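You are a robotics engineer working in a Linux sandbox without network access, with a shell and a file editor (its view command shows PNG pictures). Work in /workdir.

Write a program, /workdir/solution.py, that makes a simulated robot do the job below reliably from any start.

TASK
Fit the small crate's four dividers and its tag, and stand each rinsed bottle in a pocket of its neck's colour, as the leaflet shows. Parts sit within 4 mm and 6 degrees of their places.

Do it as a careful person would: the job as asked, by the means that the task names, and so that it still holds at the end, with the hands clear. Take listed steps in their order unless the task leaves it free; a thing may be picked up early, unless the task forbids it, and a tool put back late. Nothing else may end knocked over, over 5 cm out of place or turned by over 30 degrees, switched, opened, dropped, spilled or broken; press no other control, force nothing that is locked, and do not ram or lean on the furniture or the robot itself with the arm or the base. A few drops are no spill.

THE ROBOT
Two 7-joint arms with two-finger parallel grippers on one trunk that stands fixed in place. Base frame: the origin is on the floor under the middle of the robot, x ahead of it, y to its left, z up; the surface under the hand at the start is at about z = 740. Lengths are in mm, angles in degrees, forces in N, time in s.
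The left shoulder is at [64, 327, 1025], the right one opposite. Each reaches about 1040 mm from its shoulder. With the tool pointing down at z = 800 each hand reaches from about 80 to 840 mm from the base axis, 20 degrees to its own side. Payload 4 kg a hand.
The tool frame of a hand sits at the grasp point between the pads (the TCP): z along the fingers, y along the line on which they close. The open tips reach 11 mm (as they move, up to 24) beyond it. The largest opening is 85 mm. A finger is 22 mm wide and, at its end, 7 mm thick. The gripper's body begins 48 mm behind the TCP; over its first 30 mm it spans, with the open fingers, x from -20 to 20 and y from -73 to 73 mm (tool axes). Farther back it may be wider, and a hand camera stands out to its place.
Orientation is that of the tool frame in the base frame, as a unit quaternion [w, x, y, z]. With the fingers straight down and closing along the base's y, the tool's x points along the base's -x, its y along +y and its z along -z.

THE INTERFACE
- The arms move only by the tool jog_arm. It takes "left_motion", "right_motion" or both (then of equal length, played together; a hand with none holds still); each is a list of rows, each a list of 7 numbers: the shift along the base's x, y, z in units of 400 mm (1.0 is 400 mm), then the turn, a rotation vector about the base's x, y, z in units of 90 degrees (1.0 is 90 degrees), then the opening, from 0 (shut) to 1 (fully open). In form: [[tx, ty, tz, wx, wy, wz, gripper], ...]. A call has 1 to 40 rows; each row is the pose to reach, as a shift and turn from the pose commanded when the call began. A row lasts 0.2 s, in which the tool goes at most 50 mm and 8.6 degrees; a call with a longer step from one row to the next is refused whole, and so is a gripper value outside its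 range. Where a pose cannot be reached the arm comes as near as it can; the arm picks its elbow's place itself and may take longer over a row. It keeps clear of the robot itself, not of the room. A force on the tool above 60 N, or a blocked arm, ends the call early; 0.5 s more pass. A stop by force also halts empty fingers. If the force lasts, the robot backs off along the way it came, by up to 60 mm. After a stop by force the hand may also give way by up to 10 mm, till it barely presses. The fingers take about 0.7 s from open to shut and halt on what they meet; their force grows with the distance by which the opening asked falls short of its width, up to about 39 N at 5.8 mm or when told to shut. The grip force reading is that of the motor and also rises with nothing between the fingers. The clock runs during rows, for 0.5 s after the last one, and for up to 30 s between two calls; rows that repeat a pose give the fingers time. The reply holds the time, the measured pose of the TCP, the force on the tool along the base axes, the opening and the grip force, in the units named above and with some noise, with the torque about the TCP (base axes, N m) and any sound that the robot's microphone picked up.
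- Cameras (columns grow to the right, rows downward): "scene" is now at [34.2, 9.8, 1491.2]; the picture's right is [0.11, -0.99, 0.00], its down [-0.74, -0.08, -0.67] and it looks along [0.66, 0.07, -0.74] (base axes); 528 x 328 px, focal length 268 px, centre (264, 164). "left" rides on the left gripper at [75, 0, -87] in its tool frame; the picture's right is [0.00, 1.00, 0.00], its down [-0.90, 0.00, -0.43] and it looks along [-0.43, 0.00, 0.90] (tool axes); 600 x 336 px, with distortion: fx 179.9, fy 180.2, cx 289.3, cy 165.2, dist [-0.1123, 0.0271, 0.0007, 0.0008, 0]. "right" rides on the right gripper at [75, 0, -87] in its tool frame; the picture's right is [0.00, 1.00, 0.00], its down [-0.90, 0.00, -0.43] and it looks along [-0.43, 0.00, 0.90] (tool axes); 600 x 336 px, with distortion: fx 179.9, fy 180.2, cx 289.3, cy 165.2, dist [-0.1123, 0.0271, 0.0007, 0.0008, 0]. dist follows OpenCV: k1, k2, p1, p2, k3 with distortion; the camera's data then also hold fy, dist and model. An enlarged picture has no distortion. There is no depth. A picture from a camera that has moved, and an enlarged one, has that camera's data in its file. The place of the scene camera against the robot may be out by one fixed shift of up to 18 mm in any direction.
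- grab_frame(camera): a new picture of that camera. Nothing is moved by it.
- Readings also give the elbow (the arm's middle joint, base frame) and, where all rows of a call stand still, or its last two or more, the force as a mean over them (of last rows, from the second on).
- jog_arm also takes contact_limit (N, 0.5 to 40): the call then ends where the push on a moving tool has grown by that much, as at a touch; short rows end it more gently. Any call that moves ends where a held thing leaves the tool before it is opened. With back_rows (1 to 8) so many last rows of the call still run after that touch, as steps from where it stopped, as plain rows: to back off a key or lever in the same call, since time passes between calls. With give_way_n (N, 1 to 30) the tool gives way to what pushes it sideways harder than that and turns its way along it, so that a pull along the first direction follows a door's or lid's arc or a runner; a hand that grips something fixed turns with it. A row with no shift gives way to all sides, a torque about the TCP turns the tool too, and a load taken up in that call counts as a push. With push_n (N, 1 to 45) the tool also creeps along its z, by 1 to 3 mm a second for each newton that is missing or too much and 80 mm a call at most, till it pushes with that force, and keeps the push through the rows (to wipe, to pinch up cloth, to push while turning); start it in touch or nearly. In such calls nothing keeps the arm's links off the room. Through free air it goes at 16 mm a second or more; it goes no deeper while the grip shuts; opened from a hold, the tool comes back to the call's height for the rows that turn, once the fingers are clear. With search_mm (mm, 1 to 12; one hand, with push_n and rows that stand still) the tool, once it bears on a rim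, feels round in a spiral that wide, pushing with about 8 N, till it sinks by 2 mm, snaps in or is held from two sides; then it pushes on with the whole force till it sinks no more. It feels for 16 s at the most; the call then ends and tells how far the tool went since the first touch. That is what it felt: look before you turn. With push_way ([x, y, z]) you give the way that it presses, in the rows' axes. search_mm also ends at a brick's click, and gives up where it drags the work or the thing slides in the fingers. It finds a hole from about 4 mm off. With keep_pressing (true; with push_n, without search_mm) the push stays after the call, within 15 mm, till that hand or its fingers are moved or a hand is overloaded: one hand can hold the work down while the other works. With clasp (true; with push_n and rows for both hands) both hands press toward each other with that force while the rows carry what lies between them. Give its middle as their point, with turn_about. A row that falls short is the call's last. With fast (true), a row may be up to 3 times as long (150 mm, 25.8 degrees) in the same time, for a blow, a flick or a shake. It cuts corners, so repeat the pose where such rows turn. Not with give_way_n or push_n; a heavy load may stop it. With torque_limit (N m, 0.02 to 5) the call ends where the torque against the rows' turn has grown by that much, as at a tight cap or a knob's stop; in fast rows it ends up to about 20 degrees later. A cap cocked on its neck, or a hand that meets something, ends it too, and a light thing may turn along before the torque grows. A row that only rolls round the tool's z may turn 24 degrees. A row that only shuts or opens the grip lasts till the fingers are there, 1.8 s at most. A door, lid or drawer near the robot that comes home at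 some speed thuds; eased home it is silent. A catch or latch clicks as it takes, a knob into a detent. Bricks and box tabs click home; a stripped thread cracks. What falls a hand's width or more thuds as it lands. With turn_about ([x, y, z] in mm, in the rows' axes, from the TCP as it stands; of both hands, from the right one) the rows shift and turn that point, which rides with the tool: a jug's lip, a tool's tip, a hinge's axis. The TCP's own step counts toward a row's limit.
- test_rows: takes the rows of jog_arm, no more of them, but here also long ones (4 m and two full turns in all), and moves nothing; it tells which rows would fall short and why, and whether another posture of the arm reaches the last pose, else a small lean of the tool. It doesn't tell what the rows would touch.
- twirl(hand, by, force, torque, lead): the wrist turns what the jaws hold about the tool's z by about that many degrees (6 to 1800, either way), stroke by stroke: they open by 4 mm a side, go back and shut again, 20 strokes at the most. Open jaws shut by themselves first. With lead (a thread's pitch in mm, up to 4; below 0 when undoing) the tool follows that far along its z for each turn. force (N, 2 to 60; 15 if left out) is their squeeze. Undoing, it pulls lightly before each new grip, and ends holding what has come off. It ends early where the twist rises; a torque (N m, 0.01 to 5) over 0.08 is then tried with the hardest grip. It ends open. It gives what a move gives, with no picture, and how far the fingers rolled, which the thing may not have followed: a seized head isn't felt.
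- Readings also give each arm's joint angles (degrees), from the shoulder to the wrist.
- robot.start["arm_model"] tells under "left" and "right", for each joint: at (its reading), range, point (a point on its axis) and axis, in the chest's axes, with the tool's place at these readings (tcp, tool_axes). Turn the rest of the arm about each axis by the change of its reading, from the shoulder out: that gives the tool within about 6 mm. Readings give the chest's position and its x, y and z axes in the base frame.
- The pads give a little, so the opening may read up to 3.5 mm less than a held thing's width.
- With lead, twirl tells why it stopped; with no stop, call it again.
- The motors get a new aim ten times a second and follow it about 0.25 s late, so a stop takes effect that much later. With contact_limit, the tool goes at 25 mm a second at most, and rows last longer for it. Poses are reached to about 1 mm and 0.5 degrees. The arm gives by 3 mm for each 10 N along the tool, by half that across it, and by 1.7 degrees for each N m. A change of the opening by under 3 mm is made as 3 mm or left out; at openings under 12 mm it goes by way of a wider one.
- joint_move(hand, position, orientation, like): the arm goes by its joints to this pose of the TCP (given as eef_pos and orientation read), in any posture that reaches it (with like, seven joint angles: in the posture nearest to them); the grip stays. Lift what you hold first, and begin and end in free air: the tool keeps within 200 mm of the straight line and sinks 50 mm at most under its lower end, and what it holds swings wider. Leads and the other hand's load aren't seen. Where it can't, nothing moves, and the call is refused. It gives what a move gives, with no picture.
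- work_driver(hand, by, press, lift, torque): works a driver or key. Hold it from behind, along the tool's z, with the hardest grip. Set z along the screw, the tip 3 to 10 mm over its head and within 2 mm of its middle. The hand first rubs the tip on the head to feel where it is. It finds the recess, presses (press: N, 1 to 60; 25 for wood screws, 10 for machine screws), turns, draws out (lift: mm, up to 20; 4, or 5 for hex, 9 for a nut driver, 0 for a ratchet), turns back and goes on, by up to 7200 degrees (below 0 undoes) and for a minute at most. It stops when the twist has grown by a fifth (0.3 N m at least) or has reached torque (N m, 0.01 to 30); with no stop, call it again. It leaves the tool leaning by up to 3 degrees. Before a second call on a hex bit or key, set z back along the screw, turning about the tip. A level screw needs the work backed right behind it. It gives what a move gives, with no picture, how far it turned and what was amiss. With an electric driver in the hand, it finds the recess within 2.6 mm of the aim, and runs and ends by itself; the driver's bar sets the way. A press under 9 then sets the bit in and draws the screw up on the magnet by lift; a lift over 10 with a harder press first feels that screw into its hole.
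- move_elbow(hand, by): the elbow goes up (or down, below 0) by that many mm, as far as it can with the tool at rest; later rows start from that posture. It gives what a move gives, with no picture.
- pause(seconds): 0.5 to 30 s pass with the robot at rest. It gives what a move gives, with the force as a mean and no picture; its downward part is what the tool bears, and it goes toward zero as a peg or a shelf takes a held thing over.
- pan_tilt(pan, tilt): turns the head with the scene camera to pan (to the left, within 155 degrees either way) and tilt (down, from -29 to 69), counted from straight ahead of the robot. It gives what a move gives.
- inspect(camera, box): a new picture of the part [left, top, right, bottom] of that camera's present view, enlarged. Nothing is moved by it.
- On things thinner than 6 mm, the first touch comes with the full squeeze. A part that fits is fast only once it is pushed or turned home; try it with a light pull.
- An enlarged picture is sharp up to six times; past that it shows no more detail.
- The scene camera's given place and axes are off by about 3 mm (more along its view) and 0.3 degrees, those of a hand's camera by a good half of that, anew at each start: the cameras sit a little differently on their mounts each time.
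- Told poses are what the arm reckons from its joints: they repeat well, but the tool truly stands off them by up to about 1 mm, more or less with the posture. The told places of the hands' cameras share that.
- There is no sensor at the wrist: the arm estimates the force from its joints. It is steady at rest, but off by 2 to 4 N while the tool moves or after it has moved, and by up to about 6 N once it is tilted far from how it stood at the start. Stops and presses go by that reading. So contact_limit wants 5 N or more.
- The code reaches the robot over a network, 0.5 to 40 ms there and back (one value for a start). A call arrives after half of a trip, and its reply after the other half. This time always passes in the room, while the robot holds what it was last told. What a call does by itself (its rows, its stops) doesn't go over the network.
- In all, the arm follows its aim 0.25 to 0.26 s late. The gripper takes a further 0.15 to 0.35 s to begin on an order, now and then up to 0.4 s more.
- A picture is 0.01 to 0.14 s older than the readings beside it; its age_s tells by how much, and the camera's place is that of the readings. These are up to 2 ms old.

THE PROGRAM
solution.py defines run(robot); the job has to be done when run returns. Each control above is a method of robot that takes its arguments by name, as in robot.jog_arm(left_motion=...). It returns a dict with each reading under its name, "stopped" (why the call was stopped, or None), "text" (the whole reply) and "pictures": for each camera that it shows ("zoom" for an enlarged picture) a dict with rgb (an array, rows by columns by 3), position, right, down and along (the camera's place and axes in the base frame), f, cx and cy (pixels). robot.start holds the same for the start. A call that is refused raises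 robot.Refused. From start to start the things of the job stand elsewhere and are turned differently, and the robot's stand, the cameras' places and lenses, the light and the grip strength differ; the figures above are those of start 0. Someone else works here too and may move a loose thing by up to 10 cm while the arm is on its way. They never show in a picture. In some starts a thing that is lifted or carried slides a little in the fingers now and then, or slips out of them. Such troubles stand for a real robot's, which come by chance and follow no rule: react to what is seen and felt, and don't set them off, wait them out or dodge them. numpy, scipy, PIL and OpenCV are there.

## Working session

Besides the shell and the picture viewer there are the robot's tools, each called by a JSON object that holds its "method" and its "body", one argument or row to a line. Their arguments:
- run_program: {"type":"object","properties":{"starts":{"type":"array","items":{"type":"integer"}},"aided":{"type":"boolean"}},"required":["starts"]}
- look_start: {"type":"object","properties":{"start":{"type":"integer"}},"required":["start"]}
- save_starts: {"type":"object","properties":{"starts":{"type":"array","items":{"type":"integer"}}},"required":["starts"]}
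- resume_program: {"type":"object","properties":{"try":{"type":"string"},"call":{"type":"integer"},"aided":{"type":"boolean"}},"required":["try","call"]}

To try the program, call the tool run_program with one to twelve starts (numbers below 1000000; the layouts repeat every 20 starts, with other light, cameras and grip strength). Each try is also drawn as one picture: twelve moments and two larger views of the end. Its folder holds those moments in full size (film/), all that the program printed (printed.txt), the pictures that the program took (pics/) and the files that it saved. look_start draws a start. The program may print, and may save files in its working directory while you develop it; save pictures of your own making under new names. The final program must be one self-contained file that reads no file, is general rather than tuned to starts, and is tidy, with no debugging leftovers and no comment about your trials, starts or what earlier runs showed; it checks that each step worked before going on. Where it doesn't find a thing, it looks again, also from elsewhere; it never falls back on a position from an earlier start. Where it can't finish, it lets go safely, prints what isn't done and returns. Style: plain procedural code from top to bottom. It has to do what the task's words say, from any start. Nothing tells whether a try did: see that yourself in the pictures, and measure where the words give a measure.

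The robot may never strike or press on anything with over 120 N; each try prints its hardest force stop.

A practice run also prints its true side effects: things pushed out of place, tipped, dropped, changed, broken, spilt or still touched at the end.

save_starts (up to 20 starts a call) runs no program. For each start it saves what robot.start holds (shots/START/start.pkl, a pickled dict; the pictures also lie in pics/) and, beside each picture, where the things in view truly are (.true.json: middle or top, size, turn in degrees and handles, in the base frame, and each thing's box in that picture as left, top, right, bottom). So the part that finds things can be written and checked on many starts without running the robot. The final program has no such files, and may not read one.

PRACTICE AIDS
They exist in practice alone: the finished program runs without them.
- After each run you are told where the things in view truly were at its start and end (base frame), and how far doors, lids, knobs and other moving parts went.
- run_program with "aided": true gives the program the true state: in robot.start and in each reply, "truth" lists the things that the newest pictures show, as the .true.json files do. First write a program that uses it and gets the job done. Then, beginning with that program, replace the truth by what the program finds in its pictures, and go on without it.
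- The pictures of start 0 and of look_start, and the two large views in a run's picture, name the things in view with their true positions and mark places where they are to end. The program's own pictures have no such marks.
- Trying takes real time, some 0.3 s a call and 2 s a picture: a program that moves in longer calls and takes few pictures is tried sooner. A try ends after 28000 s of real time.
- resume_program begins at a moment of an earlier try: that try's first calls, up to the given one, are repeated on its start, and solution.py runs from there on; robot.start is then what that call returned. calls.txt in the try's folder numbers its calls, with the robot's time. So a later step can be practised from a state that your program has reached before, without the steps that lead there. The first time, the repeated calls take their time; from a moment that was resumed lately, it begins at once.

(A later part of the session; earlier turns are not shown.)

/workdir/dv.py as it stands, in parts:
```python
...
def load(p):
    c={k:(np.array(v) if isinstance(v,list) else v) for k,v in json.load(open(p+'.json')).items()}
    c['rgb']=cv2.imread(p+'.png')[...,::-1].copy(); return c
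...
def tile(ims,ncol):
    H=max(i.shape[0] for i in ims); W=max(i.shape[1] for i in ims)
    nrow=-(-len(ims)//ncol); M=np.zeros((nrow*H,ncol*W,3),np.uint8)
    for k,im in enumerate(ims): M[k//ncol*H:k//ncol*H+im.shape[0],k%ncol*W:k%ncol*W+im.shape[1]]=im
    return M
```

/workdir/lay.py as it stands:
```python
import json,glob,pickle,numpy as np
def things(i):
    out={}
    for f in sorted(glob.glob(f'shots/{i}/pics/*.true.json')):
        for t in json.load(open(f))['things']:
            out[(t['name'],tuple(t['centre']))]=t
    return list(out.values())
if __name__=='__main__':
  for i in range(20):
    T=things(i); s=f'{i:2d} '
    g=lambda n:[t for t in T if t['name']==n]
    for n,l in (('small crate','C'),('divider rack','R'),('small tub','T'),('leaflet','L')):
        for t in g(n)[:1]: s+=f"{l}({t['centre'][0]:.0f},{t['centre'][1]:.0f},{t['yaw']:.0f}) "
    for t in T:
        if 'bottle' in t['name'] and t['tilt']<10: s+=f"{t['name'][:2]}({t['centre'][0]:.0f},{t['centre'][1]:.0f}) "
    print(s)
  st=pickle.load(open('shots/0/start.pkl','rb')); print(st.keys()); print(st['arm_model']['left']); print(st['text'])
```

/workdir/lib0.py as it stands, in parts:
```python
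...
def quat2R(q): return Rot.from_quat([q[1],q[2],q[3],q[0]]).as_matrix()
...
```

```bash
cd /workdir && sed -n '/===== green bottle 1/,/===== orange bottle 1/p' runs/008_start1/printed.txt | cut -c1-175; sed -n '/===== the long/,/===== short divider 1/p' runs/008_start1/printed.txt | cut -c1-175; python3 - <<'E'
import lay,pickle,glob
for i in range(20):
    for t in lay.things(i):
        if t['name'] not in ('small crate','long divider','short divider','crate tag','divider rack','small tub') and 'bottle' not in t['name']: print(i,t)
for f in glob.glob('runs/008*/looks.pkl'):
    s=set()
    for l in pickle.load(open(f,'rb')):
        for t in l['truth']:
            if t['name'] not in s: s.add(t['name']); print(f,t)
E
```

```text
===== green bottle 1 t 255.7 cpu 6
  #204 t=257.1 jog l p=[660.7, 187.9, 1042.9] F=[1.5, -0.8, -0.2] M=[0.18, 0.22, -0.01] o=0.0 q=[11, 47, -8, 36, 6, 98, -2]  
CHOOSE left 196 -> 2 cost 15.3 prior 9.0 [-59.5 -11.5 -44.9 120.7 -19.   42.   21.1]
  #205 t=259.4 jog l p=[661.1, 187.9, 1042.2] F=[1.5, -0.9, -0.3] M=[0.19, 0.21, -0.01] o=56.4 q=[11, 47, -8, 35, 6, 98, -2]  
  #206 t=263.9 joi l p=[426.9, 352.1, 1040.5] F=[1.2, 0.2, 0.8] M=[0.24, 0.21, 0.32] o=56.4 q=[-57, -11, -42, 121, -18, 42, 20]  
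  #207 t=265.0 jog l p=[427.2, 351.8, 1021.5] F=[1.0, -0.2, 0.7] M=[0.2, 0.14, 0.22] o=56.4 q=[-57, -9, -45, 124, -17, 37, 19]  
BOTTLE green [461.0, 354.0, 854.0] 79.0 0 change [0. 0. 0.]
  #211 t=267.4 jog l p=[447.4, 353.3, 981.7] F=[0.7, 0.5, -0.7] M=[0.02, 0.1, 0.23] o=56.4 q=[-58, 1, -54, 126, 1, 26, 0]  
  #212 t=269.1 jog l p=[461.1, 353.4, 955.3] F=[1.0, -0.6, 0.6] M=[0.15, 0.11, 0.19] o=56.4 q=[-48, 8, -48, 128, 19, 21, -18] lim 
  #213 t=270.0 jog l p=[461.5, 354.5, 955.4] F=[0.5, -0.8, 0.5] M=[0.13, 0.0, 0.23] o=56.4 q=[-48, 8, -48, 128, 19, 21, -18]  
  #214 t=270.9 jog l p=[460.1, 353.9, 954.3] F=[1.3, -0.3, 0.6] M=[0.2, 0.2, 0.25] o=56.4 q=[-48, 8, -48, 128, 19, 21, -18]  
  #215 t=272.8 jog l p=[460.3, 353.9, 954.5] F=[1.3, 0.2, 0.9] M=[0.04, 0.23, 0.15] o=35.9 q=[-47, 8, -48, 127, 19, 21, -18]  
  #216 t=274.7 jog l p=[460.2, 353.8, 1095.4] F=[1.1, -0.2, -5.1] M=[0.04, 0.13, -0.02] o=35.9 q=[-61, -8, -49, 108, -13, 51, 14]  
  #217 t=278.2 jog l p=[672.3, 8.1, 1094.0] F=[0.6, 1.4, -3.2] M=[-0.07, 0.28, -0.04] o=35.9 q=[6, 42, -52, 56, 42, 69, -21]  
CRATE [663.9 116.6  76. ] change [0. 0. 0.] [('green-necked bottle', [675.0, 8.0, 994.0], 47.0, 2)]
  #221 t=280.4 jog l p=[673.0, 7.8, 1080.9] F=[0.4, 0.7, -4.1] M=[0.02, 0.07, 0.02] o=35.9 q=[6, 42, -52, 58, 42, 67, -21]  
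  #222 t=281.3 jog l p=[672.1, 7.9, 1081.0] F=[1.1, 0.1, -3.5] M=[0.12, 0.22, -0.04] o=35.9 q=[6, 43, -52, 57, 41, 68, -21]  
  #223 t=282.2 jog l p=[671.7, 7.4, 1081.3] F=[1.2, -0.1, -4.3] M=[0.14, 0.18, 0.2] o=35.9 q=[6, 42, -52, 58, 42, 67, -22]  
  #224 t=284.3 jog l p=[672.4, 8.8, 1066.4] F=[0.8, 0.1, -3.5] M=[-0.01, 0.07, 0.2] o=35.9 q=[6, 42, -51, 60, 42, 65, -23] lim 
  #225 t=289.6 jog l p=[672.9, 7.4, 961.1] F=[1.7, 0.6, -1.7] M=[0.03, 0.2, 0.17] o=35.9 q=[5, 47, -47, 72, 47, 51, -29] lim stopped in row 6 (left hand): the force on the too
  #226 t=290.9 jog l p=[672.9, 7.4, 961.2] F=[1.3, 0.5, 0.1] M=[0.01, 0.14, 0.1] o=56.4 q=[5, 47, -47, 72, 47, 51, -29]  
  #227 t=292.5 jog l p=[672.1, 6.7, 1031.1] F=[0.6, -0.3, -1.3] M=[0.01, 0.03, 0.08] o=56.4 q=[5, 44, -49, 64, 42, 60, -24]  
BOTTLE green [677.0, 7.0, 860.0] 47.0 0 change [ 4.7 -0.9  0. ]
===== green bottle 2 t 293.5 cpu 7
  #231 t=294.6 jog l p=[672.4, 6.8, 1041.1] F=[1.2, 1.2, -0.9] M=[-0.11, 0.06, 0.03] o=56.4 q=[6, 43, -50, 63, 42, 61, -23]  
CHOOSE right 72 -> 2 cost 8.9 prior 0.0 [-22.7  42.3 -75.5  75.5  40.7  91.3 130.1]
  #232 t=297.3 jog r p=[439.8, -328.5, 1250.0] F=[-0.5, 1.1, -0.1] M=[-0.06, -0.11, -0.21] o=68.0 q=[-1, -8, -1, 82, -1, 80, 1]  
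  #233 t=304.5 joi r p=[524.2, -213.5, 1042.3] F=[0.1, 2.5, 0.6] M=[-0.32, 0.03, 0.01] o=68.4 q=[-22, 41, -74, 75, 40, 91, 131]  
  #234 t=306.2 jog r p=[523.9, -214.1, 921.4] F=[-1.0, 1.2, -0.1] M=[-0.23, -0.19, -0.04] o=68.0 q=[-23, 48, -69, 89, 46, 75, 125]  
BOTTLE green [530.0, -214.0, 772.0] 87.0 90 change [0. 0. 0.]
  #238 t=308.6 jog r p=[543.6, -214.6, 845.5] F=[-1.2, 1.2, -0.4] M=[-0.13, -0.25, 0.18] o=68.0 q=[-20, 55, -63, 91, 52, 68, 123]  
  #239 t=309.9 jog r p=[543.7, -214.6, 806.4] F=[0.0, 2.2, -1.0] M=[-0.19, -0.03, 0.1] o=68.4 q=[-19, 58, -61, 93, 56, 64, 120]  
  #240 t=310.8 jog r p=[543.5, -214.8, 806.4] F=[-0.5, 1.3, -0.2] M=[-0.14, -0.1, 0.09] o=68.4 q=[-19, 58, -61, 93, 56, 64, 120]  
  #241 t=311.7 jog r p=[544.6, -215.1, 805.2] F=[-1.1, 2.0, -0.8] M=[-0.16, -0.25, 0.02] o=68.4 q=[-19, 58, -61, 93, 56, 64, 120]  
  #242 t=313.4 jog r p=[543.9, -213.8, 775.8] F=[-0.7, 0.7, -0.1] M=[-0.22, 0.03, 0.11] o=68.0 q=[-18, 61, -58, 94, 58, 61, 118] lim 
  #243 t=314.3 jog r p=[543.9, -214.6, 776.4] F=[-0.1, 1.5, -0.6] M=[-0.23, 0.15, 0.03] o=68.0 q=[-18, 61, -58, 94, 58, 61, 118]  
  #244 t=316.1 jog r p=[544.0, -214.9, 776.5] F=[-0.2, 1.9, -0.5] M=[-0.25, 0.12, 0.02] o=58.3 q=[-18, 61, -58, 94, 58, 61, 118]  
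  #245 t=318.0 jog r p=[544.2, -214.5, 950.6] F=[0.3, 0.5, -5.7] M=[0.0, -0.07, 0.02] o=58.3 q=[-21, 48, -69, 83, 45, 80, 128]  
  #246 t=322.6 jog r p=[380.1, -41.1, 949.4] F=[-1.5, 3.2, -4.1] M=[0.02, 0.05, -0.02] o=58.3 q=[-41, 92, -75, 108, -8, 44, 110]  
CHOOSE left 84 -> 1 cost 11.0 prior 4.7 [ 47.9  21.9 -19.6  65.5  21.2  92.6 -84.9]
  #247 t=326.8 joi l p=[361.8, -43.9, 1137.1] F=[1.4, 0.5, 0.4] M=[-0.08, 0.14, 0.14] o=56.4 q=[48, 22, -20, 65, 22, 93, -85]  
  #248 t=327.9 jog l p=[361.7, -43.4, 1137.6] F=[0.1, -0.4, 0.8] M=[0.07, 0.32, 0.2] o=56.4 q=[48, 22, -20, 65, 21, 93, -85]  
BOTTLE green [378.0, -36.0, 964.0] 20.0 0 change [-0.7  1.3  0.6]
  #252 t=330.3 jog l p=[372.0, -38.7, 1093.7] F=[0.7, -0.2, 0.9] M=[-0.15, 0.07, 0.05] o=56.4 q=[46, 22, -20, 73, 21, 85, -86]  
  #253 t=331.2 jog l p=[370.3, -39.4, 1094.0] F=[1.7, -0.2, 0.1] M=[-0.07, 0.12, -0.02] o=56.4 q=[46, 22, -20, 73, 21, 85, -86]  
  #254 t=332.1 jog l p=[371.9, -38.8, 1094.0] F=[-0.3, 0.1, -0.2] M=[-0.09, -0.19, 0.01] o=56.4 q=[46, 22, -20, 73, 21, 85, -86]  
  #255 t=333.8 jog l p=[377.8, -35.8, 1065.3] F=[0.6, -1.3, 1.6] M=[0.1, 0.17, 0.17] o=56.4 q=[45, 23, -19, 77, 22, 80, -86] lim 
  #256 t=334.8 jog l p=[379.2, -36.1, 1065.2] F=[-0.2, -0.6, 0.5] M=[0.01, 0.03, 0.05] o=56.4 q=[45, 23, -19, 77, 21, 80, -86]  
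  #257 t=335.7 jog l p=[377.1, -36.2, 1065.3] F=[1.0, 0.1, -0.1] M=[0.04, 0.23, 0.16] o=56.4 q=[45, 23, -19, 77, 22, 80, -87]  
  #258 t=337.5 jog l p=[377.3, -35.9, 1064.3] F=[0.4, 0.4, 0.1] M=[-0.17, 0.1, 0.08] o=35.5 q=[46, 23, -19, 77, 22, 80, -87]  
  #259 t=338.9 jog r p=[379.8, -40.3, 949.8] F=[-0.8, 3.3, 0.3] M=[0.11, 0.11, 0.12] o=85.1 q=[-41, 92, -75, 108, -8, 44, 110]  
  #260 t=340.6 jog r p=[414.3, -135.0, 949.8] F=[-3.5, 4.8, -0.1] M=[0.29, 0.15, -0.26] o=85.1 q=[-50, 90, -74, 99, -6, 61, 108]  
  #261 t=341.7 jog l p=[377.3, -35.8, 1096.1] F=[0.2, -0.2, -5.2] M=[0.26, 0.12, 0.05] o=35.5 q=[46, 22, -19, 73, 21, 85, -85]  
  #262 t=344.2 jog l p=[605.0, 24.1, 1094.9] F=[0.0, 0.5, -4.3] M=[0.1, 0.04, 0.12] o=35.5 q=[17, 37, -28, 51, 19, 82, -10]  
CRATE [663.9 116.6  76. ] change [0. 0. 0.] [('green-necked bottle', [604.0, 24.0, 994.0], -29.0, 2)]
  #266 t=346.4 jog l p=[605.1, 24.3, 1081.0] F=[1.4, -0.2, -3.5] M=[0.16, 0.19, 0.15] o=35.5 q=[17, 37, -28, 54, 19, 79, -10]  
  #267 t=348.5 jog l p=[605.5, 25.5, 1067.3] F=[0.4, 0.3, -4.6] M=[0.07, -0.01, 0.16] o=35.5 q=[16, 37, -28, 56, 19, 77, -10] lim 
  #268 t=353.7 jog l p=[605.1, 24.1, 961.5] F=[1.0, 0.5, -2.4] M=[0.14, 0.3, 0.07] o=35.5 q=[15, 40, -26, 71, 20, 60, -13] lim stopped in row 6 (left hand): the force on the t
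  #269 t=355.2 jog l p=[605.0, 24.1, 961.6] F=[1.4, 0.6, -0.3] M=[0.13, 0.34, 0.04] o=56.4 q=[15, 39, -26, 72, 20, 59, -13]  
  #270 t=356.8 jog l p=[604.5, 24.4, 1031.7] F=[1.7, -0.1, -1.1] M=[0.12, 0.4, -0.05] o=56.4 q=[16, 37, -27, 63, 18, 70, -11]  
BOTTLE green [600.0, 23.0, 860.0] -30.0 0 change [-5.4 -1.6  0. ]
  #274 t=359.3 jog r p=[413.9, -134.9, 1076.9] F=[-3.0, 5.7, -0.4] M=[0.19, 0.13, -0.18] o=85.1 q=[-51, 78, -83, 100, -15, 63, 100]  
  #275 t=367.0 joi r p=[439.6, -328.5, 1249.9] F=[-1.0, 1.3, -1.0] M=[-0.05, -0.1, -0.19] o=85.1 q=[-4, -8, -3, 82, -1, 80, 1]  
===== orange bottle 1 t 367.0 cpu 9
===== the long divider t 15.8 cpu 0
SURVEY [634.5 138.9   1. ] 4 8 492.0 reach [-111.5]
CHOOSE left 96 -> 0 cost 87.0 prior 84.8 [ 17.6  24.5   5.9  75.9  -2.5  79.8 -12.8]
  #20 t=26.8 jog l p=[439.5, 329.0, 1250.4] F=[0.3, 0.2, 0.1] M=[0.06, 0.15, 0.28] o=36.5 q=[-2, -8, -2, 82, 0, 80, 0]  
  #21 t=28.9 joi l p=[529.9, 211.9, 1041.6] F=[-0.2, -0.7, 0.7] M=[0.07, 0.02, 0.03] o=36.5 q=[16, 25, 4, 76, -2, 80, -13]  
  #22 t=30.2 jog l p=[529.6, 213.5, 996.4] F=[0.8, 0.0, 0.7] M=[0.09, 0.12, 0.08] o=36.5 q=[16, 26, 4, 82, -2, 72, -14]  
CRATE [634.5 138.9   1. ] change [0. 0. 0.] []
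  #26 t=32.8 jog l p=[529.8, 212.5, 906.1] F=[2.6, 0.3, 0.1] M=[-0.08, 0.35, 0.04] o=36.5 q=[16, 31, 3, 91, -2, 58, -13]  
  #27 t=34.0 jog l p=[529.9, 212.4, 886.1] F=[1.2, -0.4, 0.8] M=[0.06, 0.08, 0.06] o=36.5 q=[16, 33, 3, 93, -2, 54, -13]  
  #28 t=35.7 jog l p=[528.9, 212.5, 855.5] F=[1.4, -0.1, 0.9] M=[0.06, 0.14, 0.0] o=36.5 q=[17, 35, 5, 95, -4, 50, -12] lim 
  #29 t=36.6 jog l p=[529.4, 212.4, 856.6] F=[0.6, -0.8, 0.4] M=[0.18, 0.06, 0.09] o=36.5 q=[17, 35, 5, 95, -4, 50, -12]  
  #30 t=37.5 jog l p=[530.4, 213.0, 856.0] F=[1.4, -0.9, 0.0] M=[0.09, 0.21, 0.06] o=36.5 q=[17, 36, 5, 94, -4, 50, -12]  
  #31 t=39.0 jog l p=[530.3, 213.1, 855.9] F=[1.1, 1.0, 0.2] M=[-0.47, 0.27, -0.03] o=12.3 q=[16, 36, 4, 94, -4, 50, -11]  
  #32 t=40.1 jog l p=[529.7, 213.0, 860.2] F=[1.3, -0.3, -5.3] M=[0.17, 0.37, -0.2] o=12.3 q=[18, 35, 5, 94, -3, 51, -12]  
  #33 t=46.6 jog l p=[528.2, 84.1, 858.9] F=[0.7, -0.5, -0.8] M=[0.05, 0.06, 0.13] o=12.3 q=[40, 41, 21, 86, -15, 56, -77] lim 
  #34 t=48.1 jog l p=[528.9, 84.3, 857.6] F=[1.2, 0.1, 0.5] M=[0.09, 0.06, 0.15] o=36.5 q=[40, 41, 20, 85, -16, 57, -76]  
  #35 t=50.1 jog l p=[528.6, 84.4, 998.0] F=[1.5, -0.7, -1.2] M=[0.18, 0.24, -0.07] o=36.5 q=[40, 33, 22, 72, -12, 77, -80]  
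CRATE [643.8 137.1  61. ] change [-0.7 -1.9  0. ] []
  #39 t=52.2 jog l p=[528.5, 85.1, 1042.9] F=[1.1, 0.9, -0.2] M=[-0.23, 0.17, 0.06] o=36.5 q=[40, 31, 23, 66, -12, 85, -80]  
CHOOSE left 20 -> 10 cost 29.3 prior 27.7 [  48.4   17.3   29.4   88.4   -8.6   76.5 -104.1]
  #40 t=54.1 jog l p=[528.2, 84.7, 1042.4] F=[1.1, 0.7, -0.3] M=[-0.18, 0.19, 0.05] o=24.3 q=[40, 32, 23, 66, -12, 85, -80]  
  #41 t=56.0 joi l p=[438.2, 137.3, 1042.2] F=[2.0, 0.2, 0.1] M=[0.03, 0.24, 0.12] o=24.3 q=[48, 17, 29, 88, -8, 76, -104]  
  #42 t=57.1 jog l p=[437.9, 136.6, 1012.7] F=[0.7, -0.7, 1.5] M=[0.03, 0.15, 0.03] o=24.3 q=[47, 19, 28, 92, -9, 72, -104]  
PLATE [438. 137. -94.] change [0. 0. 0.] 0
  #47 t=59.8 jog l p=[437.8, 137.7, 900.0] F=[1.4, 0.6, 0.0] M=[-0.08, 0.29, 0.08] o=24.3 q=[45, 26, 26, 104, -14, 53, -99]  
  #48 t=60.9 jog l p=[437.6, 136.6, 880.1] F=[0.2, -0.6, 1.4] M=[0.06, 0.09, 0.12] o=24.3 q=[44, 28, 25, 106, -15, 50, -98]  
  #49 t=61.8 jog l p=[437.9, 137.5, 880.3] F=[1.4, 0.1, 0.6] M=[0.01, 0.24, 0.06] o=24.3 q=[45, 28, 25, 106, -15, 50, -99]  
  #50 t=62.7 jog l p=[437.9, 137.7, 880.2] F=[1.2, 0.1, -0.4] M=[0.0, 0.16, 0.17] o=24.3 q=[44, 28, 25, 106, -15, 50, -98]  
  #51 t=64.4 jog l p=[437.9, 137.4, 848.9] F=[0.3, -0.3, 0.5] M=[0.2, 0.01, 0.04] o=24.3 q=[43, 31, 23, 108, -17, 45, -97] lim 
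  #52 t=65.3 jog l p=[439.0, 136.8, 850.2] F=[0.5, 0.6, 0.2] M=[0.05, 0.08, -0.04] o=24.3 q=[43, 31, 23, 108, -17, 45, -96]  
  #53 t=66.3 jog l p=[437.5, 136.3, 850.1] F=[0.3, 0.4, 0.4] M=[0.09, 0.06, 0.05] o=24.3 q=[43, 31, 24, 108, -17, 45, -97]  
  #54 t=67.6 jog l p=[437.5, 136.3, 850.2] F=[0.3, 0.3, 0.3] M=[0.06, 0.05, 0.08] o=3.2 q=[43, 31, 24, 108, -17, 45, -97]  
  #55 t=69.3 jog l p=[438.2, 137.6, 980.2] F=[0.9, 0.6, -0.9] M=[-0.21, 0.0, 0.15] o=2.9 q=[47, 20, 27, 96, -10, 66, -103]  
  #56 t=71.4 jog l p=[643.8, 137.5, 979.4] F=[0.6, -0.3, -1.6] M=[0.14, -0.02, 0.11] o=2.9 q=[26, 46, 21, 50, -16, 86, -71]  
  #57 t=72.5 jog l p=[644.0, 135.6, 980.7] F=[0.3, -0.1, -1.7] M=[0.09, 0.15, 0.12] o=2.9 q=[26, 46, 21, 50, -16, 86, -71]  
CRATE [643.8 137.1  61. ] change [0. 0. 0.] [('small crate', [646.0, 141.0, 800.0], 61.0, 0), ('long divider', [644.0, 136.0, 934.0], -119.0, 0)]
  #61 t=74.7 jog l p=[643.9, 137.5, 971.7] F=[0.3, 0.2, 0.7] M=[0.09, 0.05, 0.22] o=2.9 q=[26, 47, 22, 51, -16, 85, -71]  
  #62 t=75.6 jog l p=[643.6, 137.5, 971.9] F=[0.7, -0.2, -0.1] M=[0.14, 0.23, 0.07] o=2.9 q=[27, 46, 21, 52, -16, 84, -71]  
  #63 t=76.5 jog l p=[643.7, 137.1, 971.8] F=[1.2, 1.2, 0.4] M=[-0.1, 0.28, 0.09] o=2.9 q=[27, 46, 22, 51, -15, 85, -71]  
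  #64 t=78.5 jog l p=[644.1, 137.2, 958.4] F=[1.1, 0.5, 0.3] M=[-0.04, 0.18, 0.2] o=2.9 q=[27, 47, 21, 53, -16, 83, -71] lim 
  #65 t=83.5 jog l p=[643.8, 137.3, 848.2] F=[0.1, 2.3, 6.4] M=[-0.17, 0.21, 0.21] o=3.2 q=[27, 52, 20, 64, -17, 66, -69] lim 
  #66 t=85.3 jog l p=[643.8, 137.4, 848.1] F=[1.2, 0.9, 2.1] M=[-0.14, 0.15, 0.17] o=23.9 q=[27, 52, 20, 64, -17, 66, -69]  
  #67 t=86.6 jog l p=[643.6, 136.7, 902.2] F=[0.6, 0.2, -0.4] M=[0.02, 0.15, 0.03] o=23.9 q=[27, 49, 20, 60, -16, 74, -70]  
  #68 t=87.9 jog l p=[643.5, 136.7, 902.0] F=[1.0, -0.4, -0.1] M=[0.08, 0.21, 0.04] o=0.0 q=[27, 49, 20, 60, -16, 74, -70]  
  #69 t=89.0 jog l p=[643.9, 137.6, 901.7] F=[-0.4, -0.1, 0.9] M=[0.02, 0.08, 0.1] o=0.0 q=[27, 49, 20, 59, -16, 74, -70]  
  #70 t=91.6 jog l p=[644.6, 136.4, 880.0] F=[0.5, 0.1, 2.2] M=[0.02, 0.24, 0.17] o=0.0 q=[27, 50, 20, 62, -16, 70, -70] lim stopped in row 8 (left hand): the force on the too
  #71 t=92.7 jog l p=[643.4, 137.4, 909.8] F=[0.7, -0.2, 0.0] M=[0.05, -0.01, 0.1] o=0.0 q=[27, 48, 20, 59, -15, 75, -70]  
  #72 t=94.0 jog l p=[643.4, 137.1, 979.8] F=[0.1, 0.3, -2.0] M=[0.1, 0.07, 0.15] o=0.0 q=[26, 46, 21, 50, -15, 86, -71]  
CRATE [643.8 137.1  61. ] change [0. 0. 0.] [('small crate', [646.0, 141.0, 800.0], 61.0, 0), ('long divider', [644.0, 138.0, 801.0], -119.0, 0)]
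IN [644.0, 138.0, 801.0] -119.0 0 groove [643.8 137.1  61. ]
===== short divider 1 t 95.0 cpu 3
5 {'name': 'leaflet', 'centre': [774.0, -224.0, 873.0], 'size': [420.0, 193.0, 265.0], 'yaw': -89.0, 'tilt': 0, 'foot_top_z': [740.0, 1005.0], 'box': [288, 65, 419, 154]}
17 {'name': 'leaflet', 'centre': [782.0, -222.0, 873.0], 'size': [420.0, 193.0, 265.0], 'yaw': -90.0, 'tilt': 0, 'foot_top_z': [740.0, 1005.0], 'box': [274, 5, 396, 104]}
18 {'name': 'marble', 'centre': [433.0, 346.0, 890.0], 'moves': 'slides', 'axis': [0.0, 0.0, 1.0], 'now': -0.0, 'shut_open': [0.0, 53.0]}
runs/008_start7/looks.pkl {'name': 'small crate', 'centre': [489.0, 67.0, 800.0], 'size': [297.0, 164.0, 120.0], 'yaw': -87.0, 'tilt': 0, 'foot_top_z': [740.0, 860.0]}
runs/008_start7/looks.pkl {'name': 'long divider', 'centre': [332.0, 67.0, 803.0], 'size': [274.0, 3.0, 110.0], 'yaw': -89.0, 'tilt': 0, 'foot_top_z': [748.0, 858.0]}
runs/008_start7/looks.pkl {'name': 'short divider', 'centre': [296.0, 147.0, 803.0], 'size': [136.0, 3.0, 110.0], 'yaw': -89.0, 'tilt': 0, 'foot_top_z': [748.0, 858.0]}
runs/008_start7/looks.pkl {'name': 'crate tag', 'centre': [265.0, -14.0, 785.0], 'size': [50.0, 3.0, 75.0], 'yaw': -89.0, 'tilt': 0, 'foot_top_z': [748.0, 823.0]}
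runs/008_start7/looks.pkl {'name': 'green-necked bottle', 'centre': [426.0, -266.0, 772.0], 'size': [59.0, 56.0, 228.0], 'yaw': 97.0, 'tilt': 90, 'foot_top_z': [744.0, 800.0]}
runs/008_start7/looks.pkl {'name': 'orange-necked bottle', 'centre': [444.0, -417.0, 772.0], 'size': [59.0, 56.0, 228.0], 'yaw': -83.0, 'tilt': 90, 'foot_top_z': [732.0, 812.0]}
runs/008_start7/looks.pkl {'name': 'pink-necked bottle', 'centre': [424.0, -189.0, 772.0], 'size': [59.0, 56.0, 228.0], 'yaw': 97.0, 'tilt': 90, 'foot_top_z': [732.0, 812.0]}
runs/008_start7/looks.pkl {'name': 'purple-necked bottle', 'centre': [443.0, -340.0, 772.0], 'size': [59.0, 56.0, 228.0], 'yaw': 97.0, 'tilt': 90, 'foot_top_z': [744.0, 800.0]}
runs/008_start7/looks.pkl {'name': 'divider rack', 'centre': [298.0, 67.0, 753.0], 'size': [300.0, 92.0, 26.0], 'yaw': -89.0, 'tilt': 0, 'foot_top_z': [740.0, 766.0]}
runs/008_start7/looks.pkl {'name': 'small tub', 'centre': [434.0, -303.0, 775.0], 'size': [370.0, 298.0, 70.0], 'yaw': -83.0, 'tilt': 0, 'foot_top_z': [740.0, 810.0]}
runs/008_start7/looks.pkl {'name': 'leaflet', 'centre': [727.0, -286.0, 873.0], 'size': [420.0, 193.0, 265.0], 'yaw': -89.0, 'tilt': 0, 'foot_top_z': [740.0, 1005.0]}
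runs/008_start7/looks.pkl {'name': 'marble', 'centre': [381.0, -176.0, 1000.0], 'moves': 'slides', 'axis': [-0.01, 0.0, 1.0], 'now': -0.0, 'shut_open': [0.0, 53.0]}
runs/008_start7/looks.pkl {'name': 'centring cup', 'centre': [514.0, -583.0, 768.0], 'size': [55.0, 55.0, 56.0], 'yaw': -90.0, 'tilt': 0, 'foot_top_z': [740.0, 796.0]}
runs/008_start1/looks.pkl {'name': 'small crate', 'centre': [639.0, 139.0, 800.0], 'size': [297.0, 164.0, 120.0], 'yaw': 1.0, 'tilt': 0, 'foot_top_z': [740.0, 860.0]}
runs/008_start1/looks.pkl {'name': 'long divider', 'centre': [438.0, 137.0, 803.0], 'size': [274.0, 3.0, 110.0], 'yaw': -94.0, 'tilt': 0, 'foot_top_z': [748.0, 858.0]}
runs/008_start1/looks.pkl {'name': 'short divider', 'centre': [409.0, 219.0, 803.0], 'size': [136.0, 3.0, 110.0], 'yaw': -94.0, 'tilt': 0, 'foot_top_z': [748.0, 858.0]}
runs/008_start1/looks.pkl {'name': 'crate tag', 'centre': [365.0, 61.0, 785.0], 'size': [50.0, 3.0, 75.0], 'yaw': -94.0, 'tilt': 0, 'foot_top_z': [748.0, 823.0]}
runs/008_start1/looks.pkl {'name': 'green-necked bottle', 'centre': [530.0, -214.0, 772.0], 'size': [59.0, 56.0, 228.0], 'yaw': 87.0, 'tilt': 90, 'foot_top_z': [744.0, 800.0]}
runs/008_start1/looks.pkl {'name': 'orange-necked bottle', 'centre': [521.0, -366.0, 772.0], 'size': [59.0, 56.0, 228.0], 'yaw': -93.0, 'tilt': 90, 'foot_top_z': [732.0, 812.0]}
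runs/008_start1/looks.pkl {'name': 'pink-necked bottle', 'centre': [542.0, -139.0, 772.0], 'size': [59.0, 56.0, 228.0], 'yaw': 87.0, 'tilt': 90, 'foot_top_z': [732.0, 812.0]}
runs/008_start1/looks.pkl {'name': 'purple-necked bottle', 'centre': [533.0, -291.0, 772.0], 'size': [59.0, 56.0, 228.0], 'yaw': 87.0, 'tilt': 90, 'foot_top_z': [744.0, 800.0]}
runs/008_start1/looks.pkl {'name': 'divider rack', 'centre': [404.0, 139.0, 753.0], 'size': [300.0, 92.0, 26.0], 'yaw': -94.0, 'tilt': 0, 'foot_top_z': [740.0, 766.0]}
runs/008_start1/looks.pkl {'name': 'small tub', 'centre': [532.0, -253.0, 775.0], 'size': [370.0, 298.0, 70.0], 'yaw': -93.0, 'tilt': 0, 'foot_top_z': [740.0, 810.0]}
runs/008_start1/looks.pkl {'name': 'leaflet', 'centre': [833.0, -189.0, 873.0], 'size': [420.0, 193.0, 265.0], 'yaw': -90.0, 'tilt': 0, 'foot_top_z': [740.0, 1005.0]}
runs/008_start1/looks.pkl {'name': 'marble', 'centre': [461.0, 354.0, 890.0], 'moves': 'slides', 'axis': [0.0, 0.0, 1.0], 'now': -0.0, 'shut_open': [0.0, 53.0]}
```

```bash
cd /workdir && cat > st1.py <<'E'
import pickle,glob,sys,numpy as np
from lib0 import quat2R
np.set_printoptions(precision=1,suppress=True,linewidth=200)
for f in sorted(sum([glob.glob(f'runs/{a}*/looks.pkl') for a in sys.argv[1:]],[])):
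    L=pickle.load(open(f,'rb')); print(f)
    for k,l in enumerate(L):
        if l['kind']=='crate' and l['load'] and 'bottle' in l['load']:
            p=np.array(l['now']['left_eef_pos']); R=quat2R(l['now']['left_orientation'])
            t=min([t for t in l['truth'] if 'bottle' in t['name']],key=lambda t:np.linalg.norm(t['centre']-p+[0,0,100]))
            y=R[:,1]; x=np.cross(y,[0,0,-1.]); d=t['centre']-p
            s=f"{l['load']:20s} tooltilt {np.degrees(np.arccos(-R[2,2])):4.0f} off x {d@x:5.1f} y {d@y:5.1f} z {d[2]:6.1f} tilt {t['tilt']} open {l['now']['left_opening']} grip {l['now']['left_grasp_force']}"
            if k+1<len(L) and L[k+1]['kind']=='bottle':
                n=L[k+1]; t=min([t for t in n['truth'] if 'bottle' in t['name']],key=lambda t:np.linalg.norm(t['centre']-p+[0,0,230])); d=t['centre']-n['bottle']['foot']
                s+=f"  final x {d@x:5.1f} y {d@y:5.1f}"
            print('  ',s)
E
python3 st1.py 008; python3 - <<'E'
import pickle,subprocess
L=pickle.load(open('/workdir/runs/008_start1/looks.pkl','rb'))
for l in L: print(l['kind'],l['n'],l['calls'],l.get('load'))
E
ls runs/008_start1/pics | head -30
```

```text
runs/008_start1/looks.pkl
   the green bottle     tooltilt   27 off x   2.7 y  -0.9 z -100.4 tilt 2 open 35.9 grip 22.5  final x   4.5 y  -1.6
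   the green bottle     tooltilt   14 off x  -1.3 y   0.8 z -101.0 tilt 2 open 35.5 grip 23.2  final x  -4.0 y   4.1
   the orange bottle    tooltilt   27 off x   0.8 y   0.2 z -101.6 tilt 0 open 37.2 grip 22.1  final x   2.7 y   1.1
   the orange bottle    tooltilt   14 off x   0.6 y   0.3 z -101.4 tilt 0 open 36.5 grip 22.8  final x   1.5 y  -0.6
   the pink bottle      tooltilt   27 off x   1.4 y   0.0 z -102.0 tilt 2 open 35.9 grip 23.0  final x   0.3 y  -0.7
   the pink bottle      tooltilt   14 off x   0.5 y   0.8 z  -99.8 tilt 1 open 36.5 grip 23.0  final x  -0.1 y  -0.2
   the purple bottle    tooltilt   40 off x   1.5 y  -0.9 z -101.9 tilt 1 open 35.5 grip 23.4  final x   2.8 y  -1.5
   the purple bottle    tooltilt   14 off x  -3.1 y   0.5 z -101.4 tilt 1 open 35.1 grip 22.6  final x  -4.8 y   0.6
runs/008_start7/looks.pkl
   the green bottle     tooltilt    0 off x   0.9 y  -0.3 z -100.5 tilt 1 open 36.5 grip 42.2  final x   1.7 y  -2.6
   the green bottle     tooltilt   14 off x  -0.2 y  -0.4 z -100.8 tilt 0 open 35.7 grip 42.8  final x  -0.8 y   0.2
   the orange bottle    tooltilt    0 off x   1.4 y   0.1 z -100.9 tilt 1 open 36.1 grip 42.8  final x   1.7 y   0.1
   the orange bottle    tooltilt   14 off x   0.4 y   1.1 z -102.8 tilt 1 open 35.3 grip 39.3  final x  -2.7 y   3.2
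   the pink bottle      tooltilt    0 off x   0.6 y   0.0 z -101.3 tilt 0 open 35.3 grip 43.1  final x  -0.1 y  -0.2
   the pink bottle      tooltilt   14 off x  -0.6 y  -0.2 z -101.0 tilt 0 open 36.1 grip 41.8  final x   0.3 y  -0.7
   the purple bottle    tooltilt   40 off x  -0.8 y   1.3 z -101.9 tilt 0 open 35.3 grip 42.6  final x  -1.0 y   1.8
   the purple bottle    tooltilt   14 off x  -0.9 y   0.3 z -100.3 tilt 1 open 36.9 grip 42.5  final x  -0.4 y   2.7
survey 19 [(5, 'scene'), (6, 'zoom'), (7, 'zoom'), (10, 'scene'), (11, 'zoom'), (12, 'zoom'), (15, 'scene'), (16, 'zoom'), (17, 'zoom'), (18, 'left'), (19, 'right')] None
crate 25 [(24, 'left'), (25, 'zoom')] None
crate 38 [(37, 'left'), (38, 'zoom')] None
plate 46 [(44, 'left'), (45, 'zoom'), (46, 'zoom')] None
crate 60 [(59, 'left'), (60, 'zoom')] the long divider
crate 75 [(74, 'left'), (75, 'zoom')] None
crate 82 [(81, 'left'), (82, 'zoom')] None
crate 96 [(95, 'left'), (96, 'zoom')] None
plate 104 [(102, 'left'), (103, 'zoom'), (104, 'zoom')] None
crate 115 [(114, 'left'), (115, 'zoom')] a short divider
crate 130 [(129, 'left'), (130, 'zoom')] None
plate 138 [(136, 'left'), (137, 'zoom'), (138, 'zoom')] None
crate 152 [(151, 'left'), (152, 'zoom')] a short divider
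crate 167 [(166, 'left'), (167, 'zoom')] None
plate 175 [(173, 'left'), (174, 'zoom'), (175, 'zoom')] None
crate 188 [(187, 'left'), (188, 'zoom')] a short divider
crate 203 [(202, 'left'), (203, 'zoom')] None
bottle 210 [(209, 'left'), (210, 'zoom')] None
crate 220 [(219, 'left'), (220, 'zoom')] the green bottle
bottle 230 [(229, 'left'), (230, 'zoom')] None
bottle 237 [(236, 'right'), (237, 'zoom')] None
bottle 251 [(250, 'left'), (251, 'zoom')] None
crate 265 [(264, 'left'), (265, 'zoom')] the green bottle
bottle 273 [(272, 'left'), (273, 'zoom')] None
bottle 281 [(280, 'left'), (281, 'zoom')] None
crate 294 [(293, 'left'), (294, 'zoom')] the orange bottle
bottle 304 [(303, 'left'), (304, 'zoom')] None
bottle 311 [(310, 'right'), (311, 'zoom')] None
bottle 326 [(325, 'left'), (326, 'zoom')] None
crate 338 [(337, 'left'), (338, 'zoom')] the orange bottle
bottle 348 [(347, 'left'), (348, 'zoom')] None
bottle 356 [(355, 'left'), (356, 'zoom')] None
crate 364 [(363, 'left'), (364, 'zoom')] the pink bottle
bottle 380 [(379, 'left'), (380, 'zoom')] None
bottle 387 [(386, 'right'), (387, 'zoom')] None
bottle 403 [(402, 'left'), (403, 'zoom')] None
crate 418 [(417, 'left'), (418, 'zoom')] the pink bottle
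bottle 428 [(427, 'left'), (428, 'zoom')] None
bottle 436 [(435, 'left'), (436, 'zoom')] None
crate 447 [(446, 'left'), (447, 'zoom')] the purple bottle
bottle 457 [(456, 'left'), (457, 'zoom')] None
bottle 463 [(462, 'right'), (463, 'zoom')] None
bottle 479 [(478, 'left'), (479, 'zoom')] None
crate 494 [(493, 'left'), (494, 'zoom')] the purple bottle
bottle 504 [(503, 'left'), (504, 'zoom')] None
tag 515 [(514, 'left'), (515, 'zoom')] None
crate 528 [(527, 'left'), (528, 'zoom')] the tag
survey 563 [(549, 'scene'), (550, 'zoom'), (551, 'zoom'), (554, 'scene'), (555, 'zoom'), (556, 'zoom'), (559, 'scene'), (560, 'zoom'), (561, 'zoom'), (562, 'left'), (563, 'right')] None
survey 580 [(566, 'scene'), (567, 'zoom'), (568, 'zoom'), (571, 'scene'), (572, 'zoom'), (573, 'zoom'), (576, 'scene'), (577, 'zoom'), (578, 'zoom'), (579, 'left'), (580, 'right')] None
000_left.json
000_left.png
000_right.json
000_right.png
000_scene.json
000_scene.png
007_scene.json
007_scene.png
008_zoom.json
008_zoom.png
009_zoom.json
009_zoom.png
012_scene.json
012_scene.png
013_zoom.json
013_zoom.png
014_zoom.json
014_zoom.png
017_scene.json
017_scene.png
018_zoom.json
018_zoom.png
019_zoom.json
019_zoom.png
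020_left.json
020_left.png
021_right.json
021_right.png
027_left.json
027_left.png
```

```bash
cd /workdir && python3 - <<'E'
import pickle,glob,numpy as np
from lib0 import quat2R
for f in sorted(glob.glob('runs/008*/looks.pkl')):
    L=pickle.load(open(f,'rb'))
    print([ (round(float(np.degrees(quat2R(l['now']['left_orientation'])[2,1])),2), round(float(np.degrees(np.arcsin(quat2R(l['now']['left_orientation'])[2,0]))),2)) for l in L if l['kind']=='crate'])
E
cat > pics.py <<'E'
import pickle,glob,os,cv2,numpy as np
def looks(run,kind=None):
    L=pickle.load(open(run+'/looks.pkl','rb'))
    files=sorted(glob.glob(run+'/pics/*.png'),key=lambda f:int(os.path.basename(f).split('_')[0]))[3:]
    k=0
    for i,l in enumerate(L):
        l['files']=files[k:k+len(l['views'])]; k+=len(l['views']); l['run']=run; l['i']=i
        assert all(f.endswith(c[1]+'.png') for f,c in zip(l['files'],l['calls'])),(run,i)
    return [l for l in L if kind in (None,l['kind'])]
def views(l):
    return [dict(v,rgb=cv2.imread(f)[...,::-1].copy()) for v,f in zip(l['views'],l['files'])]
E
python3 - <<'E'
import sys; sys.path.insert(0,'/workdir')
import os; os.chdir('/workdir')
from pics import *
from dv import tile
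L=looks('runs/008_start1')
print(L[1]['views'][0], L[1]['views'][1])
cv2.imwrite('v/m.png',tile([cv2.imread(f) for f in L[0]['files']],3))
sel=[l for l in L if l['kind']=='bottle' or (l['kind']=='crate' and l['load'] and 'bottle' in l['load'])]
cv2.imwrite('v/m2.png',tile([cv2.imread(f) for l in sel[:7]+sel[-7:-5] for f in l['files']],4))
E
```

```text
[(0.12, 0.23), (0.06, 0.1), (-0.06, -0.1), (0.1, -0.06), (0.1, -0.06), (0.0, 0.0), (0.06, 11.58), (0.14, 11.93), (-0.13, 0.1), (0.38, -0.3), (-0.35, 0.07), (-0.07, -0.35), (-0.11, 27.24), (0.06, 13.9), (0.07, 26.65), (0.16, 14.12), (0.27, 26.85), (-0.33, 13.9), (-0.06, 39.77), (-0.33, 13.88), (0.16, -9.87)]
[(-0.41, -0.23), (0.32, -0.17), (0.01, 0.46), (0.01, 0.34), (-0.12, -0.11), (0.34, -0.24), (-0.39, 11.84), (-0.15, 11.95), (-0.32, -0.17), (-0.1, 14.01), (-0.3, 0.11), (0.45, 14.19), (-0.05, 0.1), (0.21, 13.99), (0.01, 40.0), (0.3, 13.91), (-0.11, 26.01), (-0.11, 26.01)]
{'position': array([ 603.7,  215.6, 1084.4]), 'right': array([ 0.02, -1.  ,  0.  ]), 'down': array([-0.9 , -0.02,  0.43]), 'along': array([-0.43, -0.01, -0.9 ]), 'f': 179.9, 'cx': 289.3, 'cy': 165.2, 'fy': 180.2, 'dist': array([-0.11,  0.03,  0.  ,  0.  ,  0.  ]), 'model': 'radial', 'age_s': 0.043} {'position': array([ 603.7,  215.6, 1084.4]), 'right': array([ 0.02, -1.  ,  0.  ]), 'down': array([-0.9 , -0.02,  0.43]), 'along': array([-0.43, -0.01, -0.9 ]), 'f': 296.2, 'cx': 46.3, 'cy': 307.4, 'age_s': 0.04}
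```

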